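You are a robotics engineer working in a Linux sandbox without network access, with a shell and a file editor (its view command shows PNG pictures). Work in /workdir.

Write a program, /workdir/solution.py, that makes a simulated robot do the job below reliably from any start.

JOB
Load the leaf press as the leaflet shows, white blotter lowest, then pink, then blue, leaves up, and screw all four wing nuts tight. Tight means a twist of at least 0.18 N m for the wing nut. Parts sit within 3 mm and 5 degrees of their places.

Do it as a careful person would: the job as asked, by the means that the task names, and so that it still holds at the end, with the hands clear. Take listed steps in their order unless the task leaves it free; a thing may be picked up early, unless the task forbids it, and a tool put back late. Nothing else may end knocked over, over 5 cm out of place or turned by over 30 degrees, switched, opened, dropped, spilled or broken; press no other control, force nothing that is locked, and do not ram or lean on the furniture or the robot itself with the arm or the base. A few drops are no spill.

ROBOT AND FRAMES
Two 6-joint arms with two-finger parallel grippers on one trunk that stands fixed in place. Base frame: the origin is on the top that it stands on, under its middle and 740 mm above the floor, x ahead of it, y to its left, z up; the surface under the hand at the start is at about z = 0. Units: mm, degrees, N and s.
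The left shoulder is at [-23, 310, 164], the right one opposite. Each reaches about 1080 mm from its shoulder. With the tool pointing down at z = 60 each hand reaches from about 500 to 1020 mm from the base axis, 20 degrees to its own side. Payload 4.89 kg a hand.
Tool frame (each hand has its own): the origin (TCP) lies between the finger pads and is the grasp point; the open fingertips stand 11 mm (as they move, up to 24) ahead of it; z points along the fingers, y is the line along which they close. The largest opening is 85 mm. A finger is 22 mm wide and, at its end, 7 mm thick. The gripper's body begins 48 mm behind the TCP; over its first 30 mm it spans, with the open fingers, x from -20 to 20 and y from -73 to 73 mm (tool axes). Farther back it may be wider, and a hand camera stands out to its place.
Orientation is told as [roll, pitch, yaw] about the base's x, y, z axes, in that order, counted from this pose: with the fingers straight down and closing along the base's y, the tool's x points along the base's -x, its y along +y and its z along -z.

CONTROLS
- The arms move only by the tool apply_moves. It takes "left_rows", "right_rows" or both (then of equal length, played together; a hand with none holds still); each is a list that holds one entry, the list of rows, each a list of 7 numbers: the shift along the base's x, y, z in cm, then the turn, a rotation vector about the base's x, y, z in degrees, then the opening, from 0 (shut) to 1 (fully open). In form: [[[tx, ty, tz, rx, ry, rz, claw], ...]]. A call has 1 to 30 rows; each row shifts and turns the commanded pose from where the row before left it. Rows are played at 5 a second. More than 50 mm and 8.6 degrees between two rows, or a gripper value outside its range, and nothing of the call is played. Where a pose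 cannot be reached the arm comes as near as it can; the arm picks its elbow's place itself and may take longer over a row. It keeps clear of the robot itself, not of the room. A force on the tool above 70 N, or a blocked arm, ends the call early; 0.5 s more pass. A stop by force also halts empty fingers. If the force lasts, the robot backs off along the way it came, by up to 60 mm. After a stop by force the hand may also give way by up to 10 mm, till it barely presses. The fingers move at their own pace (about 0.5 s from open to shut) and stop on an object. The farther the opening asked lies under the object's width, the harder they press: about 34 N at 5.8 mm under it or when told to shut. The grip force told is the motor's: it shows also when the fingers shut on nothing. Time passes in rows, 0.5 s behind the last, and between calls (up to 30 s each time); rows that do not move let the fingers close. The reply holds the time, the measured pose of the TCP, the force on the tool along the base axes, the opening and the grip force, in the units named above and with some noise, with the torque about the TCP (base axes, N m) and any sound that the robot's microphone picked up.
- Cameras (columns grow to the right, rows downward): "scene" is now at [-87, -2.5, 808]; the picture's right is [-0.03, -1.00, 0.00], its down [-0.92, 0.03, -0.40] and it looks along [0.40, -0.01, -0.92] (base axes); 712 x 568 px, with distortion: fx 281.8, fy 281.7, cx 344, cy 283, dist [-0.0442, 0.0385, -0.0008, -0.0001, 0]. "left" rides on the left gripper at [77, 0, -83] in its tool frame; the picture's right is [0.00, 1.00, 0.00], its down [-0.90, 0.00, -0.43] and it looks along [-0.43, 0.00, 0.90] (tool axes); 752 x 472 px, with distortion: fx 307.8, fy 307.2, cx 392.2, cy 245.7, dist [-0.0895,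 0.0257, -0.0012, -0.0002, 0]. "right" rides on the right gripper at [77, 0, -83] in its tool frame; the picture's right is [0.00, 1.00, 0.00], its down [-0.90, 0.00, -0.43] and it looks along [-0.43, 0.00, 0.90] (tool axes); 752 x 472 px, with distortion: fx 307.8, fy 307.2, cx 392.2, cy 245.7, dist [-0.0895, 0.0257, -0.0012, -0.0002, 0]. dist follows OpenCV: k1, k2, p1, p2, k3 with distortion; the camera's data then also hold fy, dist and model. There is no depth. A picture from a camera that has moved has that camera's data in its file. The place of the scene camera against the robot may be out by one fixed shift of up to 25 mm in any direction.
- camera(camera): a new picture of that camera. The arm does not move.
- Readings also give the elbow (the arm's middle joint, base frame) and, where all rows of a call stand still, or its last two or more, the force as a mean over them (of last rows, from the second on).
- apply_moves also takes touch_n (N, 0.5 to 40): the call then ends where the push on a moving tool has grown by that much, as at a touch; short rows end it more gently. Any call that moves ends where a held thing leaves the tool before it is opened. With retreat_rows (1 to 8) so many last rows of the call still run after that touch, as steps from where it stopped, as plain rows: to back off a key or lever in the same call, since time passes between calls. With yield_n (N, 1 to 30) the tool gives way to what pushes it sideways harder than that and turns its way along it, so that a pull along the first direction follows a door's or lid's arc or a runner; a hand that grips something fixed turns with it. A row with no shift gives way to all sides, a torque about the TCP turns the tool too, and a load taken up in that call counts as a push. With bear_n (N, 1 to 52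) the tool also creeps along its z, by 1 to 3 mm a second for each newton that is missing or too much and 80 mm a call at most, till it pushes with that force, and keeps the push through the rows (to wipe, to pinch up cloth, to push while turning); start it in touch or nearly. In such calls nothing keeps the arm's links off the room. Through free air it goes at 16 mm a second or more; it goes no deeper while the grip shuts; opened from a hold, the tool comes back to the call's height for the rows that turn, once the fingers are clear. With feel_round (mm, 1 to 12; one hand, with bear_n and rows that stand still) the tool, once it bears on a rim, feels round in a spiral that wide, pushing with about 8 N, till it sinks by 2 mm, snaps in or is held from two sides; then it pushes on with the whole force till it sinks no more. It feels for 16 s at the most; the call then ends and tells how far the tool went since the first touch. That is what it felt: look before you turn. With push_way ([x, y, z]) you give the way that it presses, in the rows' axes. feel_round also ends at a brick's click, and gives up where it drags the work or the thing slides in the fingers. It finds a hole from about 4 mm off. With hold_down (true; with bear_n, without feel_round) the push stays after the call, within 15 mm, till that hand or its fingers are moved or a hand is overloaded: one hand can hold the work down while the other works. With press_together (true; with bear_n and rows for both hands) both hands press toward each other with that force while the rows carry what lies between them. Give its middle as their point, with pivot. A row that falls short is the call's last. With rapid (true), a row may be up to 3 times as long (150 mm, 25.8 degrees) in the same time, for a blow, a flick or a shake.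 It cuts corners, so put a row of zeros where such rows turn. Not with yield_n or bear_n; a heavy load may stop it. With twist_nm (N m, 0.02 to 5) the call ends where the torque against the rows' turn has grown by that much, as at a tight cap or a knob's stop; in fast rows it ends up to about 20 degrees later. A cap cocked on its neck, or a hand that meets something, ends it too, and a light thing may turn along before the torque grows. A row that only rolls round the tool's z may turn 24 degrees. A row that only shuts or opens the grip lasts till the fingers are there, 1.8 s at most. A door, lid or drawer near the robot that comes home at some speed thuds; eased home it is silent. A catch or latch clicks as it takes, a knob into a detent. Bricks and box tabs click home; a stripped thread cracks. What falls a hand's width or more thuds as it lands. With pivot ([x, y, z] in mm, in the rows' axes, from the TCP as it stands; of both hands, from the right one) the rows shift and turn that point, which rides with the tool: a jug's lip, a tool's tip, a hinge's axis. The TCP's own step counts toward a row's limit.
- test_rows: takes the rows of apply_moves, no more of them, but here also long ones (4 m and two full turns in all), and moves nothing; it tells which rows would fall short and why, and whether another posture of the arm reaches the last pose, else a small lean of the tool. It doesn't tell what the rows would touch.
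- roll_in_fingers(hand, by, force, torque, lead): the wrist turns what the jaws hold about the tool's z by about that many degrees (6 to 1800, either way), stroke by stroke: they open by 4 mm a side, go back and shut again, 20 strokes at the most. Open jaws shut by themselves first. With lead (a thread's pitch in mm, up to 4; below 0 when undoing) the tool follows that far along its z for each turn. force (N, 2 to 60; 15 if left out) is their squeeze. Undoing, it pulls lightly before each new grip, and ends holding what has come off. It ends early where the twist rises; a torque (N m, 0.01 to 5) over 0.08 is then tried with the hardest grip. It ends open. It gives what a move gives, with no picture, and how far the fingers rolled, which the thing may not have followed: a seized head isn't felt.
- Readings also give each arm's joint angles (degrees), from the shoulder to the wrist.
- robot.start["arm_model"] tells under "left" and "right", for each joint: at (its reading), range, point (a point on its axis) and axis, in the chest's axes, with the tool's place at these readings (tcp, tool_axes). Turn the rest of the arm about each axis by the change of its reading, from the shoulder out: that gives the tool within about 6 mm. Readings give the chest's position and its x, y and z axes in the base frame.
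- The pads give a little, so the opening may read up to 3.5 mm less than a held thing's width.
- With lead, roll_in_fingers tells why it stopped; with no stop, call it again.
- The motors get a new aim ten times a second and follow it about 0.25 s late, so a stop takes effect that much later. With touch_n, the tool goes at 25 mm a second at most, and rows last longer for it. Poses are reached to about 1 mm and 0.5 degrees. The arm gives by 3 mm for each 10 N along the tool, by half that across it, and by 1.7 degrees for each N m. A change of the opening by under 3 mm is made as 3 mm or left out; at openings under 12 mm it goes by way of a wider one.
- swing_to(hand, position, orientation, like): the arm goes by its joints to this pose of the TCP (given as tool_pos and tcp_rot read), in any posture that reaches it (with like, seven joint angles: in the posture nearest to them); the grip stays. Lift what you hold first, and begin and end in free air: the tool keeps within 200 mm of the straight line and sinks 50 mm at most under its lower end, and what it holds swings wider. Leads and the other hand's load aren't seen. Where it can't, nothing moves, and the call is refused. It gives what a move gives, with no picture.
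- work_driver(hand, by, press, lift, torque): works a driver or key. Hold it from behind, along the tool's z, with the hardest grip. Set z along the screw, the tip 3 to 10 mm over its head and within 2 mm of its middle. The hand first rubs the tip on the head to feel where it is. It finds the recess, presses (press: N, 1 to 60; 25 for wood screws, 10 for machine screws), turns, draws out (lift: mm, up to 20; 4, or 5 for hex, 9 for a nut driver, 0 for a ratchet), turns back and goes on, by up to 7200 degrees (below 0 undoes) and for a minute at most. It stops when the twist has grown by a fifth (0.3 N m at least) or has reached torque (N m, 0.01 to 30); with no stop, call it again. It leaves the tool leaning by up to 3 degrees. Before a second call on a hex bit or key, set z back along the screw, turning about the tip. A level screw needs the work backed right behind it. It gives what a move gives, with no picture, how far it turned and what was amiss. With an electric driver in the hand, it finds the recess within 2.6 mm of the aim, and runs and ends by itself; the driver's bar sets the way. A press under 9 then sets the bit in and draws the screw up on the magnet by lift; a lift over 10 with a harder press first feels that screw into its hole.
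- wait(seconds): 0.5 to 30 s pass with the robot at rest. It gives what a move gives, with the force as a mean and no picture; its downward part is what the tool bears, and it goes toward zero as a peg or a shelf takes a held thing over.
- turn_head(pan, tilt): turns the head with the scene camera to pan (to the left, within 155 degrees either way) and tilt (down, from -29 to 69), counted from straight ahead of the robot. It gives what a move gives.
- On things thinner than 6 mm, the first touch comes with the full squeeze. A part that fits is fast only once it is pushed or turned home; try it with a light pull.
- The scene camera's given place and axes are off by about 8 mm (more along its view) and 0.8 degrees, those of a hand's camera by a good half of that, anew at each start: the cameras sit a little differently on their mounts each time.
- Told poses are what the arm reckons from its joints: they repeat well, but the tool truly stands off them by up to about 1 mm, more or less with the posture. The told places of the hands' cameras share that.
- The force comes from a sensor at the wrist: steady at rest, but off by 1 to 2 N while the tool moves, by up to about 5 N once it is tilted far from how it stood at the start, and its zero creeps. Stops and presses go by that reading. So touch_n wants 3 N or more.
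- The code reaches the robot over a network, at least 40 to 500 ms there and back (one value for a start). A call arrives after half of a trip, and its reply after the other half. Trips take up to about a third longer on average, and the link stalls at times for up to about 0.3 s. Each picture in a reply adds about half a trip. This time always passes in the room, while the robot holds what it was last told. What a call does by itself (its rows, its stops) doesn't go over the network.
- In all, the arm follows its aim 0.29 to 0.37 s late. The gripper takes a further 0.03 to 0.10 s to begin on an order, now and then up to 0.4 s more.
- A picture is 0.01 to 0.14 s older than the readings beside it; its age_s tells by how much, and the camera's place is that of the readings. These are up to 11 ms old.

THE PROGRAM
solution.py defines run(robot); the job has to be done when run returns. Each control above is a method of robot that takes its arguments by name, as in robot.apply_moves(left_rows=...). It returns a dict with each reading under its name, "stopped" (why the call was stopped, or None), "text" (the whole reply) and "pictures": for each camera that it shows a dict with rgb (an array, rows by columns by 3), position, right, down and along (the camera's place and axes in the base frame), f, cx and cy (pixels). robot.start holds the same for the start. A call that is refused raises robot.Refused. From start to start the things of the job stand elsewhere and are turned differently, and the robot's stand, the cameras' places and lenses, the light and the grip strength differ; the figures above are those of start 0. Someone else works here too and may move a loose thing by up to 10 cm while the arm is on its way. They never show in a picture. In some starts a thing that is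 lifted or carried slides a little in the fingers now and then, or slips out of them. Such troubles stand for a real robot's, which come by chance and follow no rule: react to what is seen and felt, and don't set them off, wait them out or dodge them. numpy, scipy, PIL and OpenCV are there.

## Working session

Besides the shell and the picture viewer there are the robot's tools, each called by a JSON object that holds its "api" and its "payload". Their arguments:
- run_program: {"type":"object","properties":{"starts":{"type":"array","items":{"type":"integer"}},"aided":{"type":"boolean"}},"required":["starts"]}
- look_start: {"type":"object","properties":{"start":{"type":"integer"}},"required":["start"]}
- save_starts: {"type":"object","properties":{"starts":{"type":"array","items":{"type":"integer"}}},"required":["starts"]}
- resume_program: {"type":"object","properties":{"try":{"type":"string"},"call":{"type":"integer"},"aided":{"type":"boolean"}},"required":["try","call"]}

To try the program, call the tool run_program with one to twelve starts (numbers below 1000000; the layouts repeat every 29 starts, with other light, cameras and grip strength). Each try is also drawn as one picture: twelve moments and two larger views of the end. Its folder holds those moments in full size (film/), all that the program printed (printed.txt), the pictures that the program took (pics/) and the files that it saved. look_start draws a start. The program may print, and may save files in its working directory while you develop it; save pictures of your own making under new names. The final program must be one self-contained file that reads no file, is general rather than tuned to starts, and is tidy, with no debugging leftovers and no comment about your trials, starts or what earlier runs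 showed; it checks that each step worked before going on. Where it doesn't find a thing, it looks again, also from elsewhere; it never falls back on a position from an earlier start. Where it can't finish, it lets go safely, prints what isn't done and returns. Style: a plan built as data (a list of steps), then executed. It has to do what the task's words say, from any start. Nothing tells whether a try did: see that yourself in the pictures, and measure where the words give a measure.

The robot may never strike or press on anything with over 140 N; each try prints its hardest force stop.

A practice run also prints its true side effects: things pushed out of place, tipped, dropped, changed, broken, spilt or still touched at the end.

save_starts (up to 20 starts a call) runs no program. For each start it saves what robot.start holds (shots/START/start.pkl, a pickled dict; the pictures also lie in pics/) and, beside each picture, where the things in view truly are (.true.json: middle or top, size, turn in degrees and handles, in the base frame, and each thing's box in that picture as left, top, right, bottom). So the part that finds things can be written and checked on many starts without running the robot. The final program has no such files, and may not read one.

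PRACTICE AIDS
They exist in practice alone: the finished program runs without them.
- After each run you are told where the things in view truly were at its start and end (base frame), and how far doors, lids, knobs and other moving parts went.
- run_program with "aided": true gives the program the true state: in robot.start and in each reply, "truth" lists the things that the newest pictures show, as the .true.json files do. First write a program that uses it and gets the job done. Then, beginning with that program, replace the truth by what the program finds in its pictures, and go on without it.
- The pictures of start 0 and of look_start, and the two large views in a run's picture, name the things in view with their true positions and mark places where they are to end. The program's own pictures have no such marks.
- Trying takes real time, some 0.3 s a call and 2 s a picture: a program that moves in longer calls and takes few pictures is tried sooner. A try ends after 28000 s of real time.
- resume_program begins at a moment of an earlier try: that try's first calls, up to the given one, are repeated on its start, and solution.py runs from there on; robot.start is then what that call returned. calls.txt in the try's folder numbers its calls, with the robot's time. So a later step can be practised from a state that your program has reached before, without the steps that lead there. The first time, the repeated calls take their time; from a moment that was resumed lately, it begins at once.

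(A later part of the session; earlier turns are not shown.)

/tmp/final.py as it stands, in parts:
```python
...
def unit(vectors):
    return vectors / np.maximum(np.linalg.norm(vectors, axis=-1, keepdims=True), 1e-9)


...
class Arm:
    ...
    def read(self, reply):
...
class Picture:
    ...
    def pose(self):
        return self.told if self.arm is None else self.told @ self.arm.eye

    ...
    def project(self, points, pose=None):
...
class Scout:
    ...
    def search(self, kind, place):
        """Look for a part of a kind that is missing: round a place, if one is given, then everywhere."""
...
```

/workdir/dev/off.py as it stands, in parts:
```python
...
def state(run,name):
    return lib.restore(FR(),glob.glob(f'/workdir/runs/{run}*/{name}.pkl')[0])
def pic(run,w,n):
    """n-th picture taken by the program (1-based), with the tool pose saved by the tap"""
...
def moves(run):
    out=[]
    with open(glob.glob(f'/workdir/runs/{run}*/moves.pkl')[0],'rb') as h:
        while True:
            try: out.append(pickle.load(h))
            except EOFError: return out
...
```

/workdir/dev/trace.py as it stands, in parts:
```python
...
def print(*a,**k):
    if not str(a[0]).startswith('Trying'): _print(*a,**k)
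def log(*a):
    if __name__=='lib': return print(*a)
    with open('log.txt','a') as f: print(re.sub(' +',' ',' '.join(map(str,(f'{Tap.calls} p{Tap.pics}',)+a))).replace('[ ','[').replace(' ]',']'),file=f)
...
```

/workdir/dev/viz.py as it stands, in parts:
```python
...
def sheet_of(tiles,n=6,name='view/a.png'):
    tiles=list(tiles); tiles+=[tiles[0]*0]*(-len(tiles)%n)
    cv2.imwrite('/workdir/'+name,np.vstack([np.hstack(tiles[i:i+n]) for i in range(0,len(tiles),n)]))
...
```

View /workdir/view/a.png

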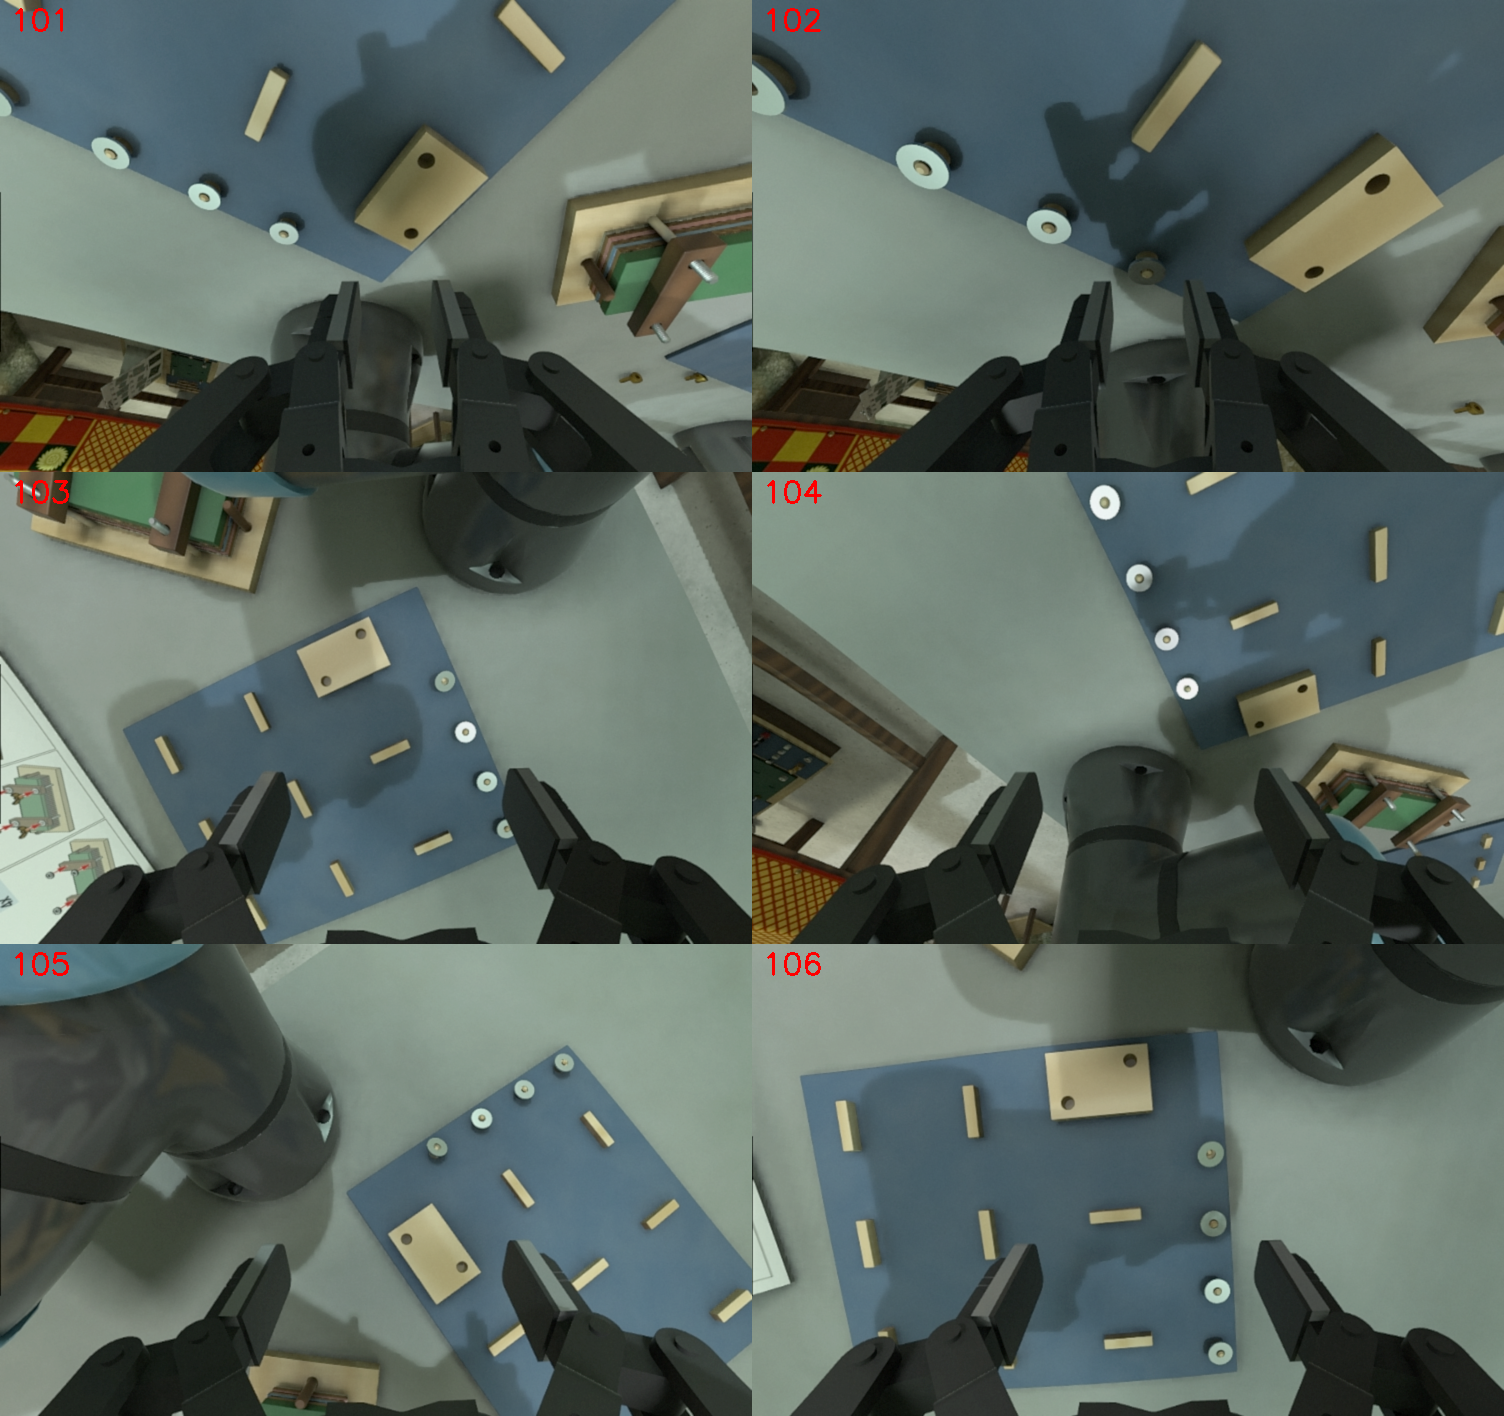

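```bash
cd /workdir; cat > /tmp/v.py <<'E'
from off import *
w=state('073_start47','s14')
def crop(p,pt,n,mm=28,out=230):
    uv=p.project(np.array(pt,float)); d=np.linalg.norm(p.pose[:3,3]-pt); h=mm*307/d; s=out/2/h
    M=np.float32([[s,0,out/2-s*uv[0]],[0,s,out/2-s*uv[1]]]); im=cv2.warpAffine(np.uint8(255*(p.rgb[...,::-1]/255)**.7),M,(out,out),flags=cv2.INTER_CUBIC)
    r=unit(p.pose[:3,3]-pt); cv2.putText(im,f'{n} d{d:.0f} a{np.degrees(np.arccos(r[2])):.0f}',(2,12),0,.45,(0,255,255),1); 
    q=(p.project(np.array(pt,float)+(0,15,0))-uv)*s+out/2; cv2.putText(im,'y',tuple(np.int32(q)),0,.45,(0,0,255),1)
    return im
T=[crop(pic('073_start47',w,n),np.array([190,524,15.]),n) for n in list(range(101,127))+[153,154,299,300,301,303,304,305,306,308,309,310,311,312] if not n in (107,112,119)]
sheet_of(T,8)
E
dev/py /tmp/v.py
```

```text
(no output)
```

View /workdir/view/a.png

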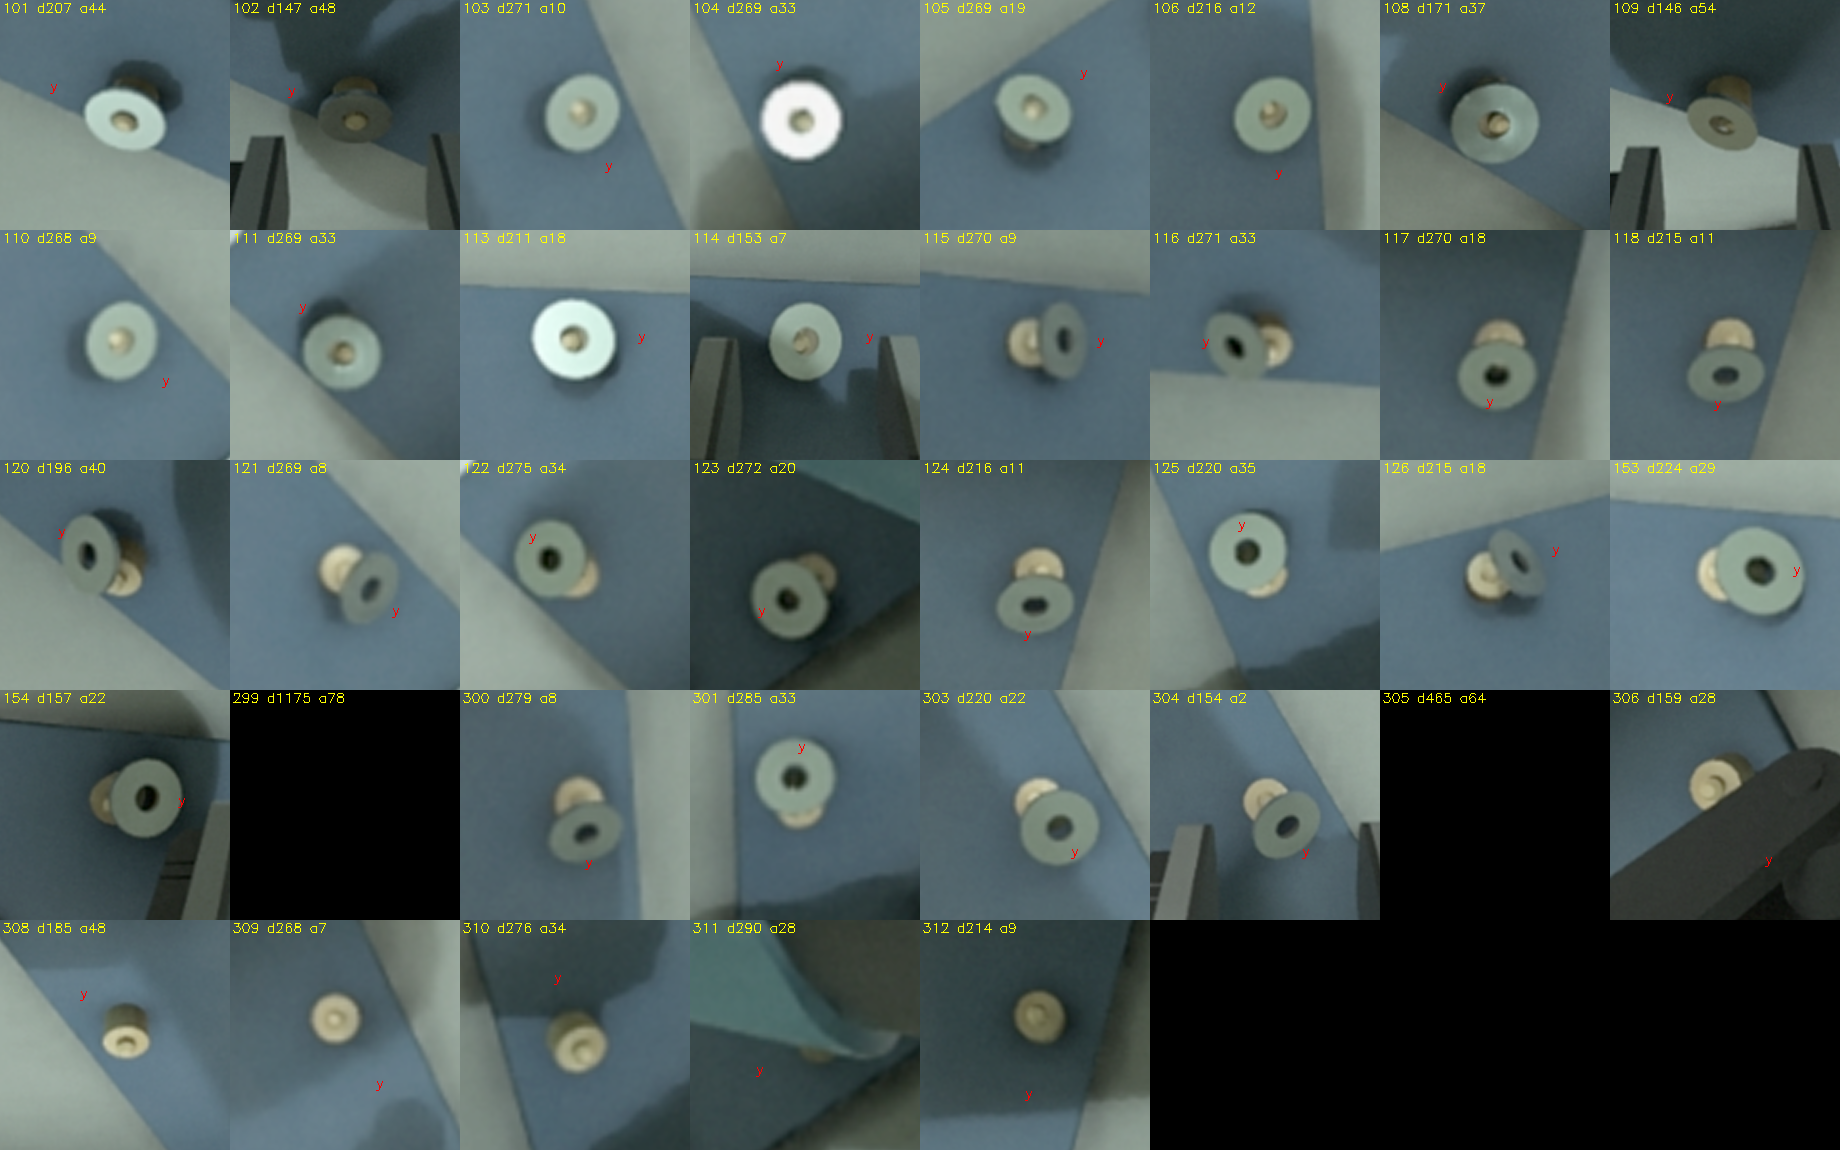

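```bash
cd /workdir; cat > /tmp/s.py <<'E'
import re,glob,collections
R=[]
for d in sorted(glob.glob('/workdir/runs/0[4-7]*')):
    try: L=open(d+'/log.txt').read().splitlines()
    except: continue
    step='';mv=None;seen=None
    for i,l in enumerate(L):
        if 'STEP' in l: step=l
        if ' move ' in l: mv=l
        if ' seen 2' in l: seen=l
        if ' gripped ' in l and 'washer' in step and mv:
            m=re.search(r'\[(.*?)\].*tilt ([\d.]+) (left|right) (-?\d+) (True|False) (\d)',mv)
            if not m or abs(float(m[1].split()[2])-15)>1: continue
            bad=any('did not close' in x for x in L[i+1:i+3])
            slip=any('slipped out' in x for x in L[i+1:i+4])
            print(d[-11:],m[3][0],m[4].rjust(3),'MISS' if bad else 'SLIP' if slip else 'ok  ',l.split(' ',2)[0],l.split('gripped')[1],'|',seen.split('seen 2')[1][:60])
E
python3 /tmp/s.py > /tmp/o.txt; wc -l /tmp/o.txt; grep -v " ok " /tmp/o.txt; echo; awk '$4=="ok"' /tmp/o.txt | cut -d'|' -f1 | tail -70
```

```text
102 /tmp/o.txt
/044_start6 l -18 SLIP 1743  16.9 15.9 [-1. -0.9 4.4] [0.7 -0.2 0.6] False |  [208.5 507. 15.] yaw 0.0 tilt 1.5 q 0.67 s 1.00 c 0.60
/044_start6 l  18 SLIP 1767  18.0 15.9 [-0.8 0. 0.7] [0.3 0.7 -0.1] False |  [209.5 556.9 15.6] yaw 0.0 tilt 0.4 q 1.00 s 1.00 c 0.96
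/044_start7 l  18 SLIP 1555  16.8 20.1 [-0.8 0.9 4.5] [0.1 0.4 0.9] False |  [196.1 551.6 15.2] yaw -0.0 tilt 0.6 q 1.00 s 1.00 c 1.00
/044_start7 l  10 SLIP 1672  16.8 19.7 [-1.3 1.3 0.8] [-0.2 -0.7 0.3] False |  [195.5 601.4 14.9] yaw -0.1 tilt 0.8 q 1.00 s 1.00 c 1.00
/055_start9 r   0 SLIP 676  17.6 17.1 [-1.1 -0.1 1.2] [0.6 -1.1 -0.6] False |  [206.9 252.9 14.9] yaw 0.0 tilt 1.2 q 0.95 s 1.00 c 0.82
/055_start9 r   0 SLIP 806  17.6 16.8 [-0.3 0.2 0.4] [0. 0.6 -0.3] False |  [201.2 302.8 15.2] yaw 0.2 tilt 0.9 q 0.98 s 1.00 c 0.83
062_start49 l  10 SLIP 471  16.8 16.3 [-0.3 -0.9 -0.1] [0.2 1.1 -0.1] False |  [188.1 602.2 15.] yaw -0.0 tilt 0.8 q 1.00 s 1.00 c 0.96
064_start36 l -25 SLIP 428  18.0 18.8 [-2.9 -0.8 1.8] [-0.4 0.3 -0.] False |  [197.6 502.5 15.1] yaw -0.0 tilt 0.4 q 0.97 s 1.00 c 0.85
072_start53 l -18 SLIP 439  18.1 21.6 [0.6 0.8 0.5] [0.5 -0.1 -0.1] False |  [194.4 517.2 14.9] yaw -0.0 tilt 0.3 q 0.86 s 1.00 c 0.96
073_start47 l -18 SLIP 472  16.3 16.2 [-0.2 0.3 4.2] [0.3 0.2 1.5] False |  [190.6 521.6 15.] yaw -0.0 tilt 0.6 q 0.81 s 1.00 c 0.95
073_start47 l  25 MISS 523  6.1 5.3 [2.2 -0.4 8.6] [1.2 0.5 1.8] False |  [188.8 524.2 15.6] yaw -0.2 tilt 3.7 q 0.83 s 1.00 c 0.93

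058_start39 r -10 ok   504  16.9 19.8 [0.9 0.6 0.7] [0.1 0.5 0.4] False 
058_start39 r -18 ok   531  16.9 19.9 [0.4 0.3 0.3] [0.1 0.1 0.3] False 
059_start30 l -25 ok   420  16.8 18.8 [-1.4 0.7 0.6] [-0. -0.4 0.2] False 
059_start30 l -18 ok   480  16.8 18.5 [-0.4 0.2 0.6] [0.4 0.3 0.1] False 
059_start30 l  10 ok   519  16.8 17.9 [-0.5 -0.5 0.5] [-0. 0.4 -0.3] False 
059_start30 l   0 ok   545  16.8 18.9 [-0.2 -0.5 0.5] [0.2 0.5 -0.1] False 
059_start41 r   0 ok   528  17.2 15.9 [1.2 0.5 0.8] [0. 0.6 0.3] False 
059_start41 r -10 ok   555  16.8 16.3 [-0.5 -0.2 0.3] [0.1 0.1 -0.6] False 
059_start41 r -18 ok   613  16.8 15.3 [1.5 -0.8 2.8] [-0. -0.4 0.8] False 
059_start41 r -25 ok   640  16.8 16.2 [-0.6 -1.5 2.6] [0. 0.6 0.8] False 
062_start49 l -25 ok   417  16.8 16.3 [-0.7 -0.6 0.] [0.2 0.1 0.4] False 
062_start49 l  18 ok   444  16.8 16.0 [-0.7 -0.7 0.1] [-0.1 -0.1 0.5] False 
062_start49 l   0 ok   570  17.2 15.6 [-0.5 -0.6 0.5] [-0.8 0.3 0.2] False 
062_start54 l -18 ok   419  17.6 18.9 [0.1 -0.6 0.6] [-0. -0.1 0.4] False 
062_start54 l -10 ok   447  17.6 17.5 [0.7 0. 0.8] [-0. -0.2 -0.4] False 
062_start54 l -10 ok   475  18.0 17.1 [0. 0.2 0.3] [0.1 0. 0.5] False 
062_start54 l   0 ok   502  16.7 17.4 [-0.1 -0.6 0.8] [0.5 0.4 -0.2] False 
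063_start38 l   0 ok   524  17.7 22.1 [-1.1 0. -0.5] [0. -0.6 -0.5] False 
063_start38 r   0 ok   555  17.7 22.0 [0.7 0.1 0.4] [-0.2 -0.1 0.4] False 
063_start38 r   0 ok   585  17.7 22.0 [0.7 0. 0.4] [-0.6 -0.3 -0.2] False 
063_start38 r -10 ok   615  16.7 22.0 [0.4 -0.1 0.6] [-0.4 0.3 -0.1] False 
063_start51 l -18 ok   649  16.8 21.9 [-0.9 0.2 1.3] [0.2 -0.1 0.1] False 
063_start51 l  18 ok   680  18.0 21.7 [-1.9 0.1 1.4] [0.9 0.1 0.3] False 
063_start51 l  10 ok   706  18.0 21.6 [-1.3 0. 1.1] [-0.1 0.3 -0.8] False 
063_start51 l   0 ok   735  17.5 22.0 [-0.9 -0.1 0.9] [-0.9 -0.1 0.2] False 
064_start36 l  18 ok   602  16.8 18.6 [-0.8 -1.2 0.4] [0.4 0.3 -0.] False 
064_start36 l  10 ok   631  16.8 19.0 [0. -1.6 0.] [-0.5 -0.1 0.2] False 
064_start36 l   0 ok   659  18.0 18.7 [0.1 -0.5 0.3] [0.2 -0.9 0.1] False 
064_start56 r   0 ok   440  18.2 18.9 [0. 0. 0.6] [-0.4 0. -0.2] False 
064_start56 r -10 ok   467  18.2 19.3 [-0.4 0.4 0.3] [0.4 -0.1 0.1] False 
064_start56 r -18 ok   509  18.2 21.2 [0.4 0.1 0.] [-0.1 0.3 0.2] False 
064_start56 r -18 ok   538  17.5 16.7 [0.4 0. -0.4] [-0.3 0.5 0.2] False 
069_start63 r   0 ok   467  17.5 16.8 [-0.2 0.7 2.] [0.5 0.2 0.7] False 
069_start63 r   0 ok   497  16.8 20.1 [1.1 0.7 1.8] [0. 0.1 -0.5] False 
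069_start63 r   0 ok   529  18.0 20.2 [1. 0.9 2.2] [-0.7 -0.5 -0.2] False 
069_start63 r   0 ok   559  18.0 20.5 [0.3 1.3 2.5] [-0.1 0.2 0.5] False 
069_start70 r   0 ok   442  16.3 19.8 [-0.2 -0.2 1.] [0.1 -0. 0.1] False 
069_start70 r -10 ok   471  16.8 20.0 [-0.4 0.4 0.2] [-0.5 0.2 -0.3] False 
069_start70 r -18 ok   499  17.2 24.0 [0.1 0.2 0.2] [-0.9 -0.3 -0.7] False 
069_start70 r -25 ok   527  16.8 19.3 [-0.1 0.3 0.3] [0.2 -0.7 0.4] False 
070_start43 l -18 ok   428  16.6 16.9 [1. 0. 0.5] [0.7 0. -0.3] False 
070_start43 l  18 ok   457  17.9 16.4 [1.2 0.5 -0.2] [0.1 -0.4 -0.2] False 
070_start43 l  10 ok   485  16.6 17.0 [0.9 -0.2 0.1] [0.5 0.4 0.5] False 
070_start43 l   0 ok   512  17.6 17.0 [0.3 0.2 0.4] [0.5 0.5 0.1] False 
070_start48 l -18 ok   471  17.7 19.1 [-0.6 0.3 0.1] [0. -0. -0.5] False 
070_start48 l  10 ok   499  17.7 18.2 [-0.5 0.1 0.1] [0.1 0.6 0.3] False 
070_start48 l  10 ok   526  18.1 18.7 [-0.2 -0.3 0.1] [0.1 1.3 0.1] False 
070_start48 l   0 ok   553  17.7 18.4 [-0.3 0.1 0.2] [0.6 0.6 -0.] False 
071_start32 l -18 ok   427  16.7 20.3 [-0.4 0.6 1.1] [0.3 0.1 0.] False 
071_start32 l  18 ok   456  16.7 20.2 [-0.2 0.6 0.6] [0.3 0. 0.5] False 
071_start32 l -10 ok   486  16.7 17.1 [-0.4 1.2 0.] [0.3 -0.1 0.3] False 
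071_start32 l   0 ok   516  17.7 20.2 [-0.4 0.8 -0.4] [0.5 -0.6 0.2] False 
071_start35 l -18 ok   593  17.5 21.1 [0. 0.7 0.2] [-0.5 -0.2 -0.4] False 
071_start35 l  18 ok   621  17.8 20.4 [-0.3 -0.1 0.2] [-0. 0.1 0.] False 
071_start35 l  10 ok   650  17.8 17.5 [-0.2 0.3 0.8] [0.7 0.3 -0.3] False 
071_start35 l   0 ok   678  17.8 20.3 [-0.6 -0.1 0.7] [-0.3 0.6 0.] False 
072_start52 l   0 ok   434  16.3 18.7 [0.5 0.9 0.2] [0.7 -0.6 0.1] False 
072_start52 l -10 ok   466  17.7 19.8 [0.9 0.9 0.] [0.1 -0.5 0.2] False 
072_start52 r   0 ok   511  16.3 20.0 [0.6 0.2 3.8] [0.3 -0.3 1.2] False 
072_start52 r   0 ok   543  17.7 20.0 [0.7 -0.1 0.7] [-0.4 -0.3 0.2] False 
072_start53 l  18 ok   532  17.7 20.7 [0.1 0. 0.4] [0.1 0.1 -0.2] False 
072_start53 l  10 ok   560  17.7 19.0 [0.6 -0.7 0.8] [0.1 -0.1 0.5] False 
072_start53 l   0 ok   587  16.3 18.3 [0.6 0.2 0.2] [0.3 -0.2 -0.8] False 
073_start47 l  18 ok   664  18.0 16.5 [0. 0.3 0.2] [-0.2 0. -0.] False 
073_start47 l -10 ok   692  17.7 18.5 [0.2 0.9 0.3] [0.1 0.5 0.5] False 
073_start47 l   0 ok   722  16.3 16.4 [-0.6 0.6 -0.1] [0.8 0.4 0.3] False 
073_start50 l  25 ok   435  17.8 17.1 [-0.3 -0.5 0.3] [-0.4 0.1 -0.2] False 
073_start50 l -18 ok   467  16.8 17.3 [-2.6 -1.5 0.4] [-0.3 -0.9 0.5] False 
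073_start50 l  10 ok   494  16.8 16.8 [-0.8 0. 0.3] [0.2 -0.2 -0.1] False 
073_start50 l   0 ok   521  17.1 17.5 [-0.6 0.5 0.1] [0.4 -0.1 -0.2] False 
```

```bash
cd /workdir; cat > /tmp/v.py <<'E'
from off import *
w=state('073_start47','s14')
ims=[]
for n in (305,306,308,309,312,313):
    p=pic('073_start47',w,n)
    im=cv2.imread(p.file); im=np.uint8(255*(im/255)**.7); cv2.putText(im,str(n),(10,30),0,1,(0,0,255),2); ims.append(im)
cv2.imwrite('/workdir/view/a.png',np.vstack([np.hstack(ims[i:i+2]) for i in (0,2,4)]))
for m in moves('073_start47'):
    if 468<=m[0]<=474 or 1195<=m[0]<=1202: print(m[0],{k:(np.round(v,2)[0][[0,-1]].tolist() if 'rows' in k else v) for k,v in m[1].items()},m[2][0][:3,3],m[3] if not isinstance(m[3],dict) else {k:v for k,v in m[3].items() if 'left' in k and 'joint' not in k})
E
dev/py /tmp/v.py
```

```text
469 {'left_rows': [[-1.74, 3.62, 0.07, -0.0, 0.02, -0.08, 0.34], [0.0, 0.0, 0.0, 0.0, 0.0, 0.0, 0.34]]} [248.9 475.2 106. ] {'left_tool_pos': [199.7, 527.5, 56.1], 'left_tcp_rot': [0.0, -18.2, -149.9], 'left_wrist_force': [0.4, 1.2, 1.4], 'left_mean force': [0.29, 1.5, 0.61], 'left_wrist_torque': [-0.14, -0.01, 0.07], 'left_grip_width': 29.9, 'left_grip_force': 0.0, 'left_elbow': [-12.0, 227.7, 535.9]}
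471 {'left_rows': [[-0.09, -0.05, -0.32, 0.0, 0.0, 0.0, 0.34], [0.0, 0.0, 0.0, 0.0, 0.0, 0.0, 0.34]], 'touch_n': 5} [199.7 527.5  56.1] {'left_tool_pos': [194.7, 524.3, 37.1], 'left_tcp_rot': [0.0, -18.2, -149.9], 'left_wrist_force': [0.4, 1.3, 1.0], 'left_wrist_torque': [-0.17, 0.01, 0.09], 'left_grip_width': 29.9, 'left_grip_force': 0.0, 'left_elbow': [-3.8, 239.0, 543.1]}
472 {'left_rows': [[0.0, 0.0, 0.0, 0.0, 0.0, 0.0, 0.15], [0.0, 0.0, 0.0, 0.0, 0.0, 0.0, 0.15]]} [194.7 524.3  37.1] {'left_tool_pos': [195.0, 524.2, 38.1], 'left_tcp_rot': [0.0, -18.3, -149.9], 'left_wrist_force': [-0.2, 0.3, 4.2], 'left_mean force': [0.31, 0.31, 3.6], 'left_wrist_torque': [-0.14, 0.02, 0.06], 'left_grip_width': 16.3, 'left_grip_force': 16.2, 'left_elbow': [-5.1, 238.8, 543.1]}
473 {'left_rows': [[0.09, 0.05, 0.32, 0.0, 0.0, 0.0, 0.15], [0.09, 0.05, 0.32, 0.0, 0.0, 0.0, 0.15]]} [195.  524.2  38.1] {'left_tool_pos': [196.8, 525.6, 44.3], 'left_tcp_rot': [0.0, -18.1, -149.9], 'left_wrist_force': [0.5, 0.1, -0.3], 'left_wrist_torque': [-0.02, 0.05, 0.0], 'left_grip_width': 13.3, 'left_grip_force': 0.1, 'left_elbow': [-7.0, 234.1, 540.1], 'stopped in row 3 (left hand)': 'the held thing left the tool; the commanded pose is now the measured one'}
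474 {'left_rows': [[0.6, 0.35, 2.11, 0.0, 0.0, 0.0, 0.15], [0.6, 0.35, 2.11, 0.0, 0.0, 0.0, 0.15]]} [196.8 525.6  44.3] {'left_tool_pos': [214.7, 536.0, 107.4], 'left_tcp_rot': [0.0, -18.0, -149.9], 'left_wrist_force': [0.0, 1.3, -0.1], 'left_wrist_torque': [-0.19, 0.0, 0.06], 'left_grip_width': 13.3, 'left_grip_force': 0.1, 'left_elbow': [-27.0, 217.1, 526.9]}
1195 {'left_rows': [[-0.1, 0.0, -0.1, 0.0, 0.0, 0.0, 0.05], [0.0, 0.0, 0.0, 0.0, 0.0, 0.0, 0.05]]} [125.2 538.6  43.7] {'left_tool_pos': [124.4, 538.8, 42.9], 'left_tcp_rot': [0.0, 31.8, 54.7], 'left_wrist_force': [1.0, 0.8, 0.6], 'left_wrist_torque': [-0.07, 0.13, -0.01], 'left_grip_width': 1.7, 'left_grip_force': 21.1, 'left_elbow': [63.7, 270.1, 561.9]}
1196 {'left_rows': [[0.0, 0.0, -0.1, 0.0, 0.0, 0.0, 0.05], [0.0, 0.0, 0.0, 0.0, 0.0, 0.0, 0.05]]} [124.4 538.8  42.9] {'left_tool_pos': [124.2, 538.7, 41.6], 'left_tcp_rot': [0.0, 31.8, 54.7], 'left_wrist_force': [1.2, 1.3, 0.8], 'left_wrist_torque': [-0.12, 0.14, -0.01], 'left_grip_width': 1.7, 'left_grip_force': 20.4, 'left_elbow': [64.1, 270.9, 562.0]}
1197 {'left_rows': [[0.0, 0.0, 0.1, 0.0, 0.0, 0.0, 0.05], [0.0, 0.0, 0.0, 0.0, 0.0, 0.0, 0.05]]} [124.2 538.7  41.6] {'left_tool_pos': [124.2, 538.7, 42.7], 'left_tcp_rot': [0.0, 31.8, 54.7], 'left_wrist_force': [1.0, 1.9, 0.5], 'left_wrist_torque': [-0.21, 0.13, 0.03], 'left_grip_width': 1.7, 'left_grip_force': 20.7, 'left_elbow': [63.9, 270.1, 561.9]}
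1198 {'left_rows': [[0.0, 0.0, -0.12, 0.0, 0.0, 0.0, 0.05], [0.0, 0.0, 0.0, 0.0, 0.0, 0.0, 0.05]], 'touch_n': 4} [124.2 538.7  42.7] {'left_tool_pos': [124.2, 538.7, 31.9], 'left_tcp_rot': [0.0, 31.8, 54.7], 'left_wrist_force': [0.5, 1.6, 1.0], 'left_wrist_torque': [-0.15, 0.06, 0.04], 'left_grip_width': 1.7, 'left_grip_force': 20.9, 'left_elbow': [65.1, 286.0, 568.1], 'stopped in row 11 (left hand)': "the force on the tool changed by as much as was asked; the commanded pose now lies on the row's line, as far along as the tool got"}
1199 {'left_rows': [[0.0, 0.0, -0.07, 0.0, 0.0, 0.0, 0.05], [0.0, 0.0, 0.0, 0.0, 0.0, 0.0, 0.05]], 'touch_n': 6} [124.2 538.7  31.9] {'left_tool_pos': [124.2, 538.7, 31.9], 'left_tcp_rot': [0.0, 31.8, 54.7], 'left_wrist_force': [0.5, 1.0, 1.5], 'left_wrist_torque': [-0.07, 0.05, 0.03], 'left_grip_width': 1.7, 'left_grip_force': 21.2, 'left_elbow': [65.0, 287.0, 567.9], 'stopped in row 4 (left hand)': "the force on the tool changed by as much as was asked; the commanded pose now lies on the row's line, as far along as the tool got"}
1200 {'left_rows': [[0.0, 0.0, 0.0, 0.0, 0.0, 0.0, 0.11], [0.0, 0.0, 0.0, 0.0, 0.0, 0.0, 0.11]]} [124.2 538.7  31.9] {'left_tool_pos': [124.2, 538.7, 31.9], 'left_tcp_rot': [0.0, 31.8, 54.7], 'left_wrist_force': [0.4, 1.2, 0.8], 'left_mean force': [0.56, 1.38, 0.76], 'left_wrist_torque': [-0.11, 0.04, 0.05], 'left_grip_width': 9.9, 'left_grip_force': 0.1, 'left_elbow': [65.0, 287.0, 567.9]}
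1201 {'left_rows': [[0.0, 0.0, 0.4, 0.0, 0.0, 0.0, 0.11], [0.0, 0.0, 0.4, 0.0, 0.0, 0.0, 0.11]]} [124.2 538.7  31.9] {'left_tool_pos': [124.2, 538.9, 44.0], 'left_tcp_rot': [0.0, 31.8, 54.7], 'left_wrist_force': [0.9, 1.8, 0.5], 'left_wrist_torque': [-0.2, 0.11, 0.01], 'left_grip_width': 9.9, 'left_grip_force': 0.0, 'left_elbow': [63.9, 267.9, 561.1]}
1202 {'left_rows': [[0.75, 1.07, 2.11, 0.0, 0.0, 0.0, 0.11], [0.75, 1.07, 2.11, 0.0, 0.0, 0.0, 0.11]]} [124.2 538.9  44. ] {'left_tool_pos': [147.2, 570.2, 107.0], 'left_tcp_rot': [0.1, 31.8, 54.7], 'left_wrist_force': [0.7, 1.1, 0.4], 'left_wrist_torque': [-0.13, 0.09, 0.0], 'left_grip_width': 9.9, 'left_grip_force': 0.1, 'left_elbow': [51.0, 264.1, 559.0]}
```

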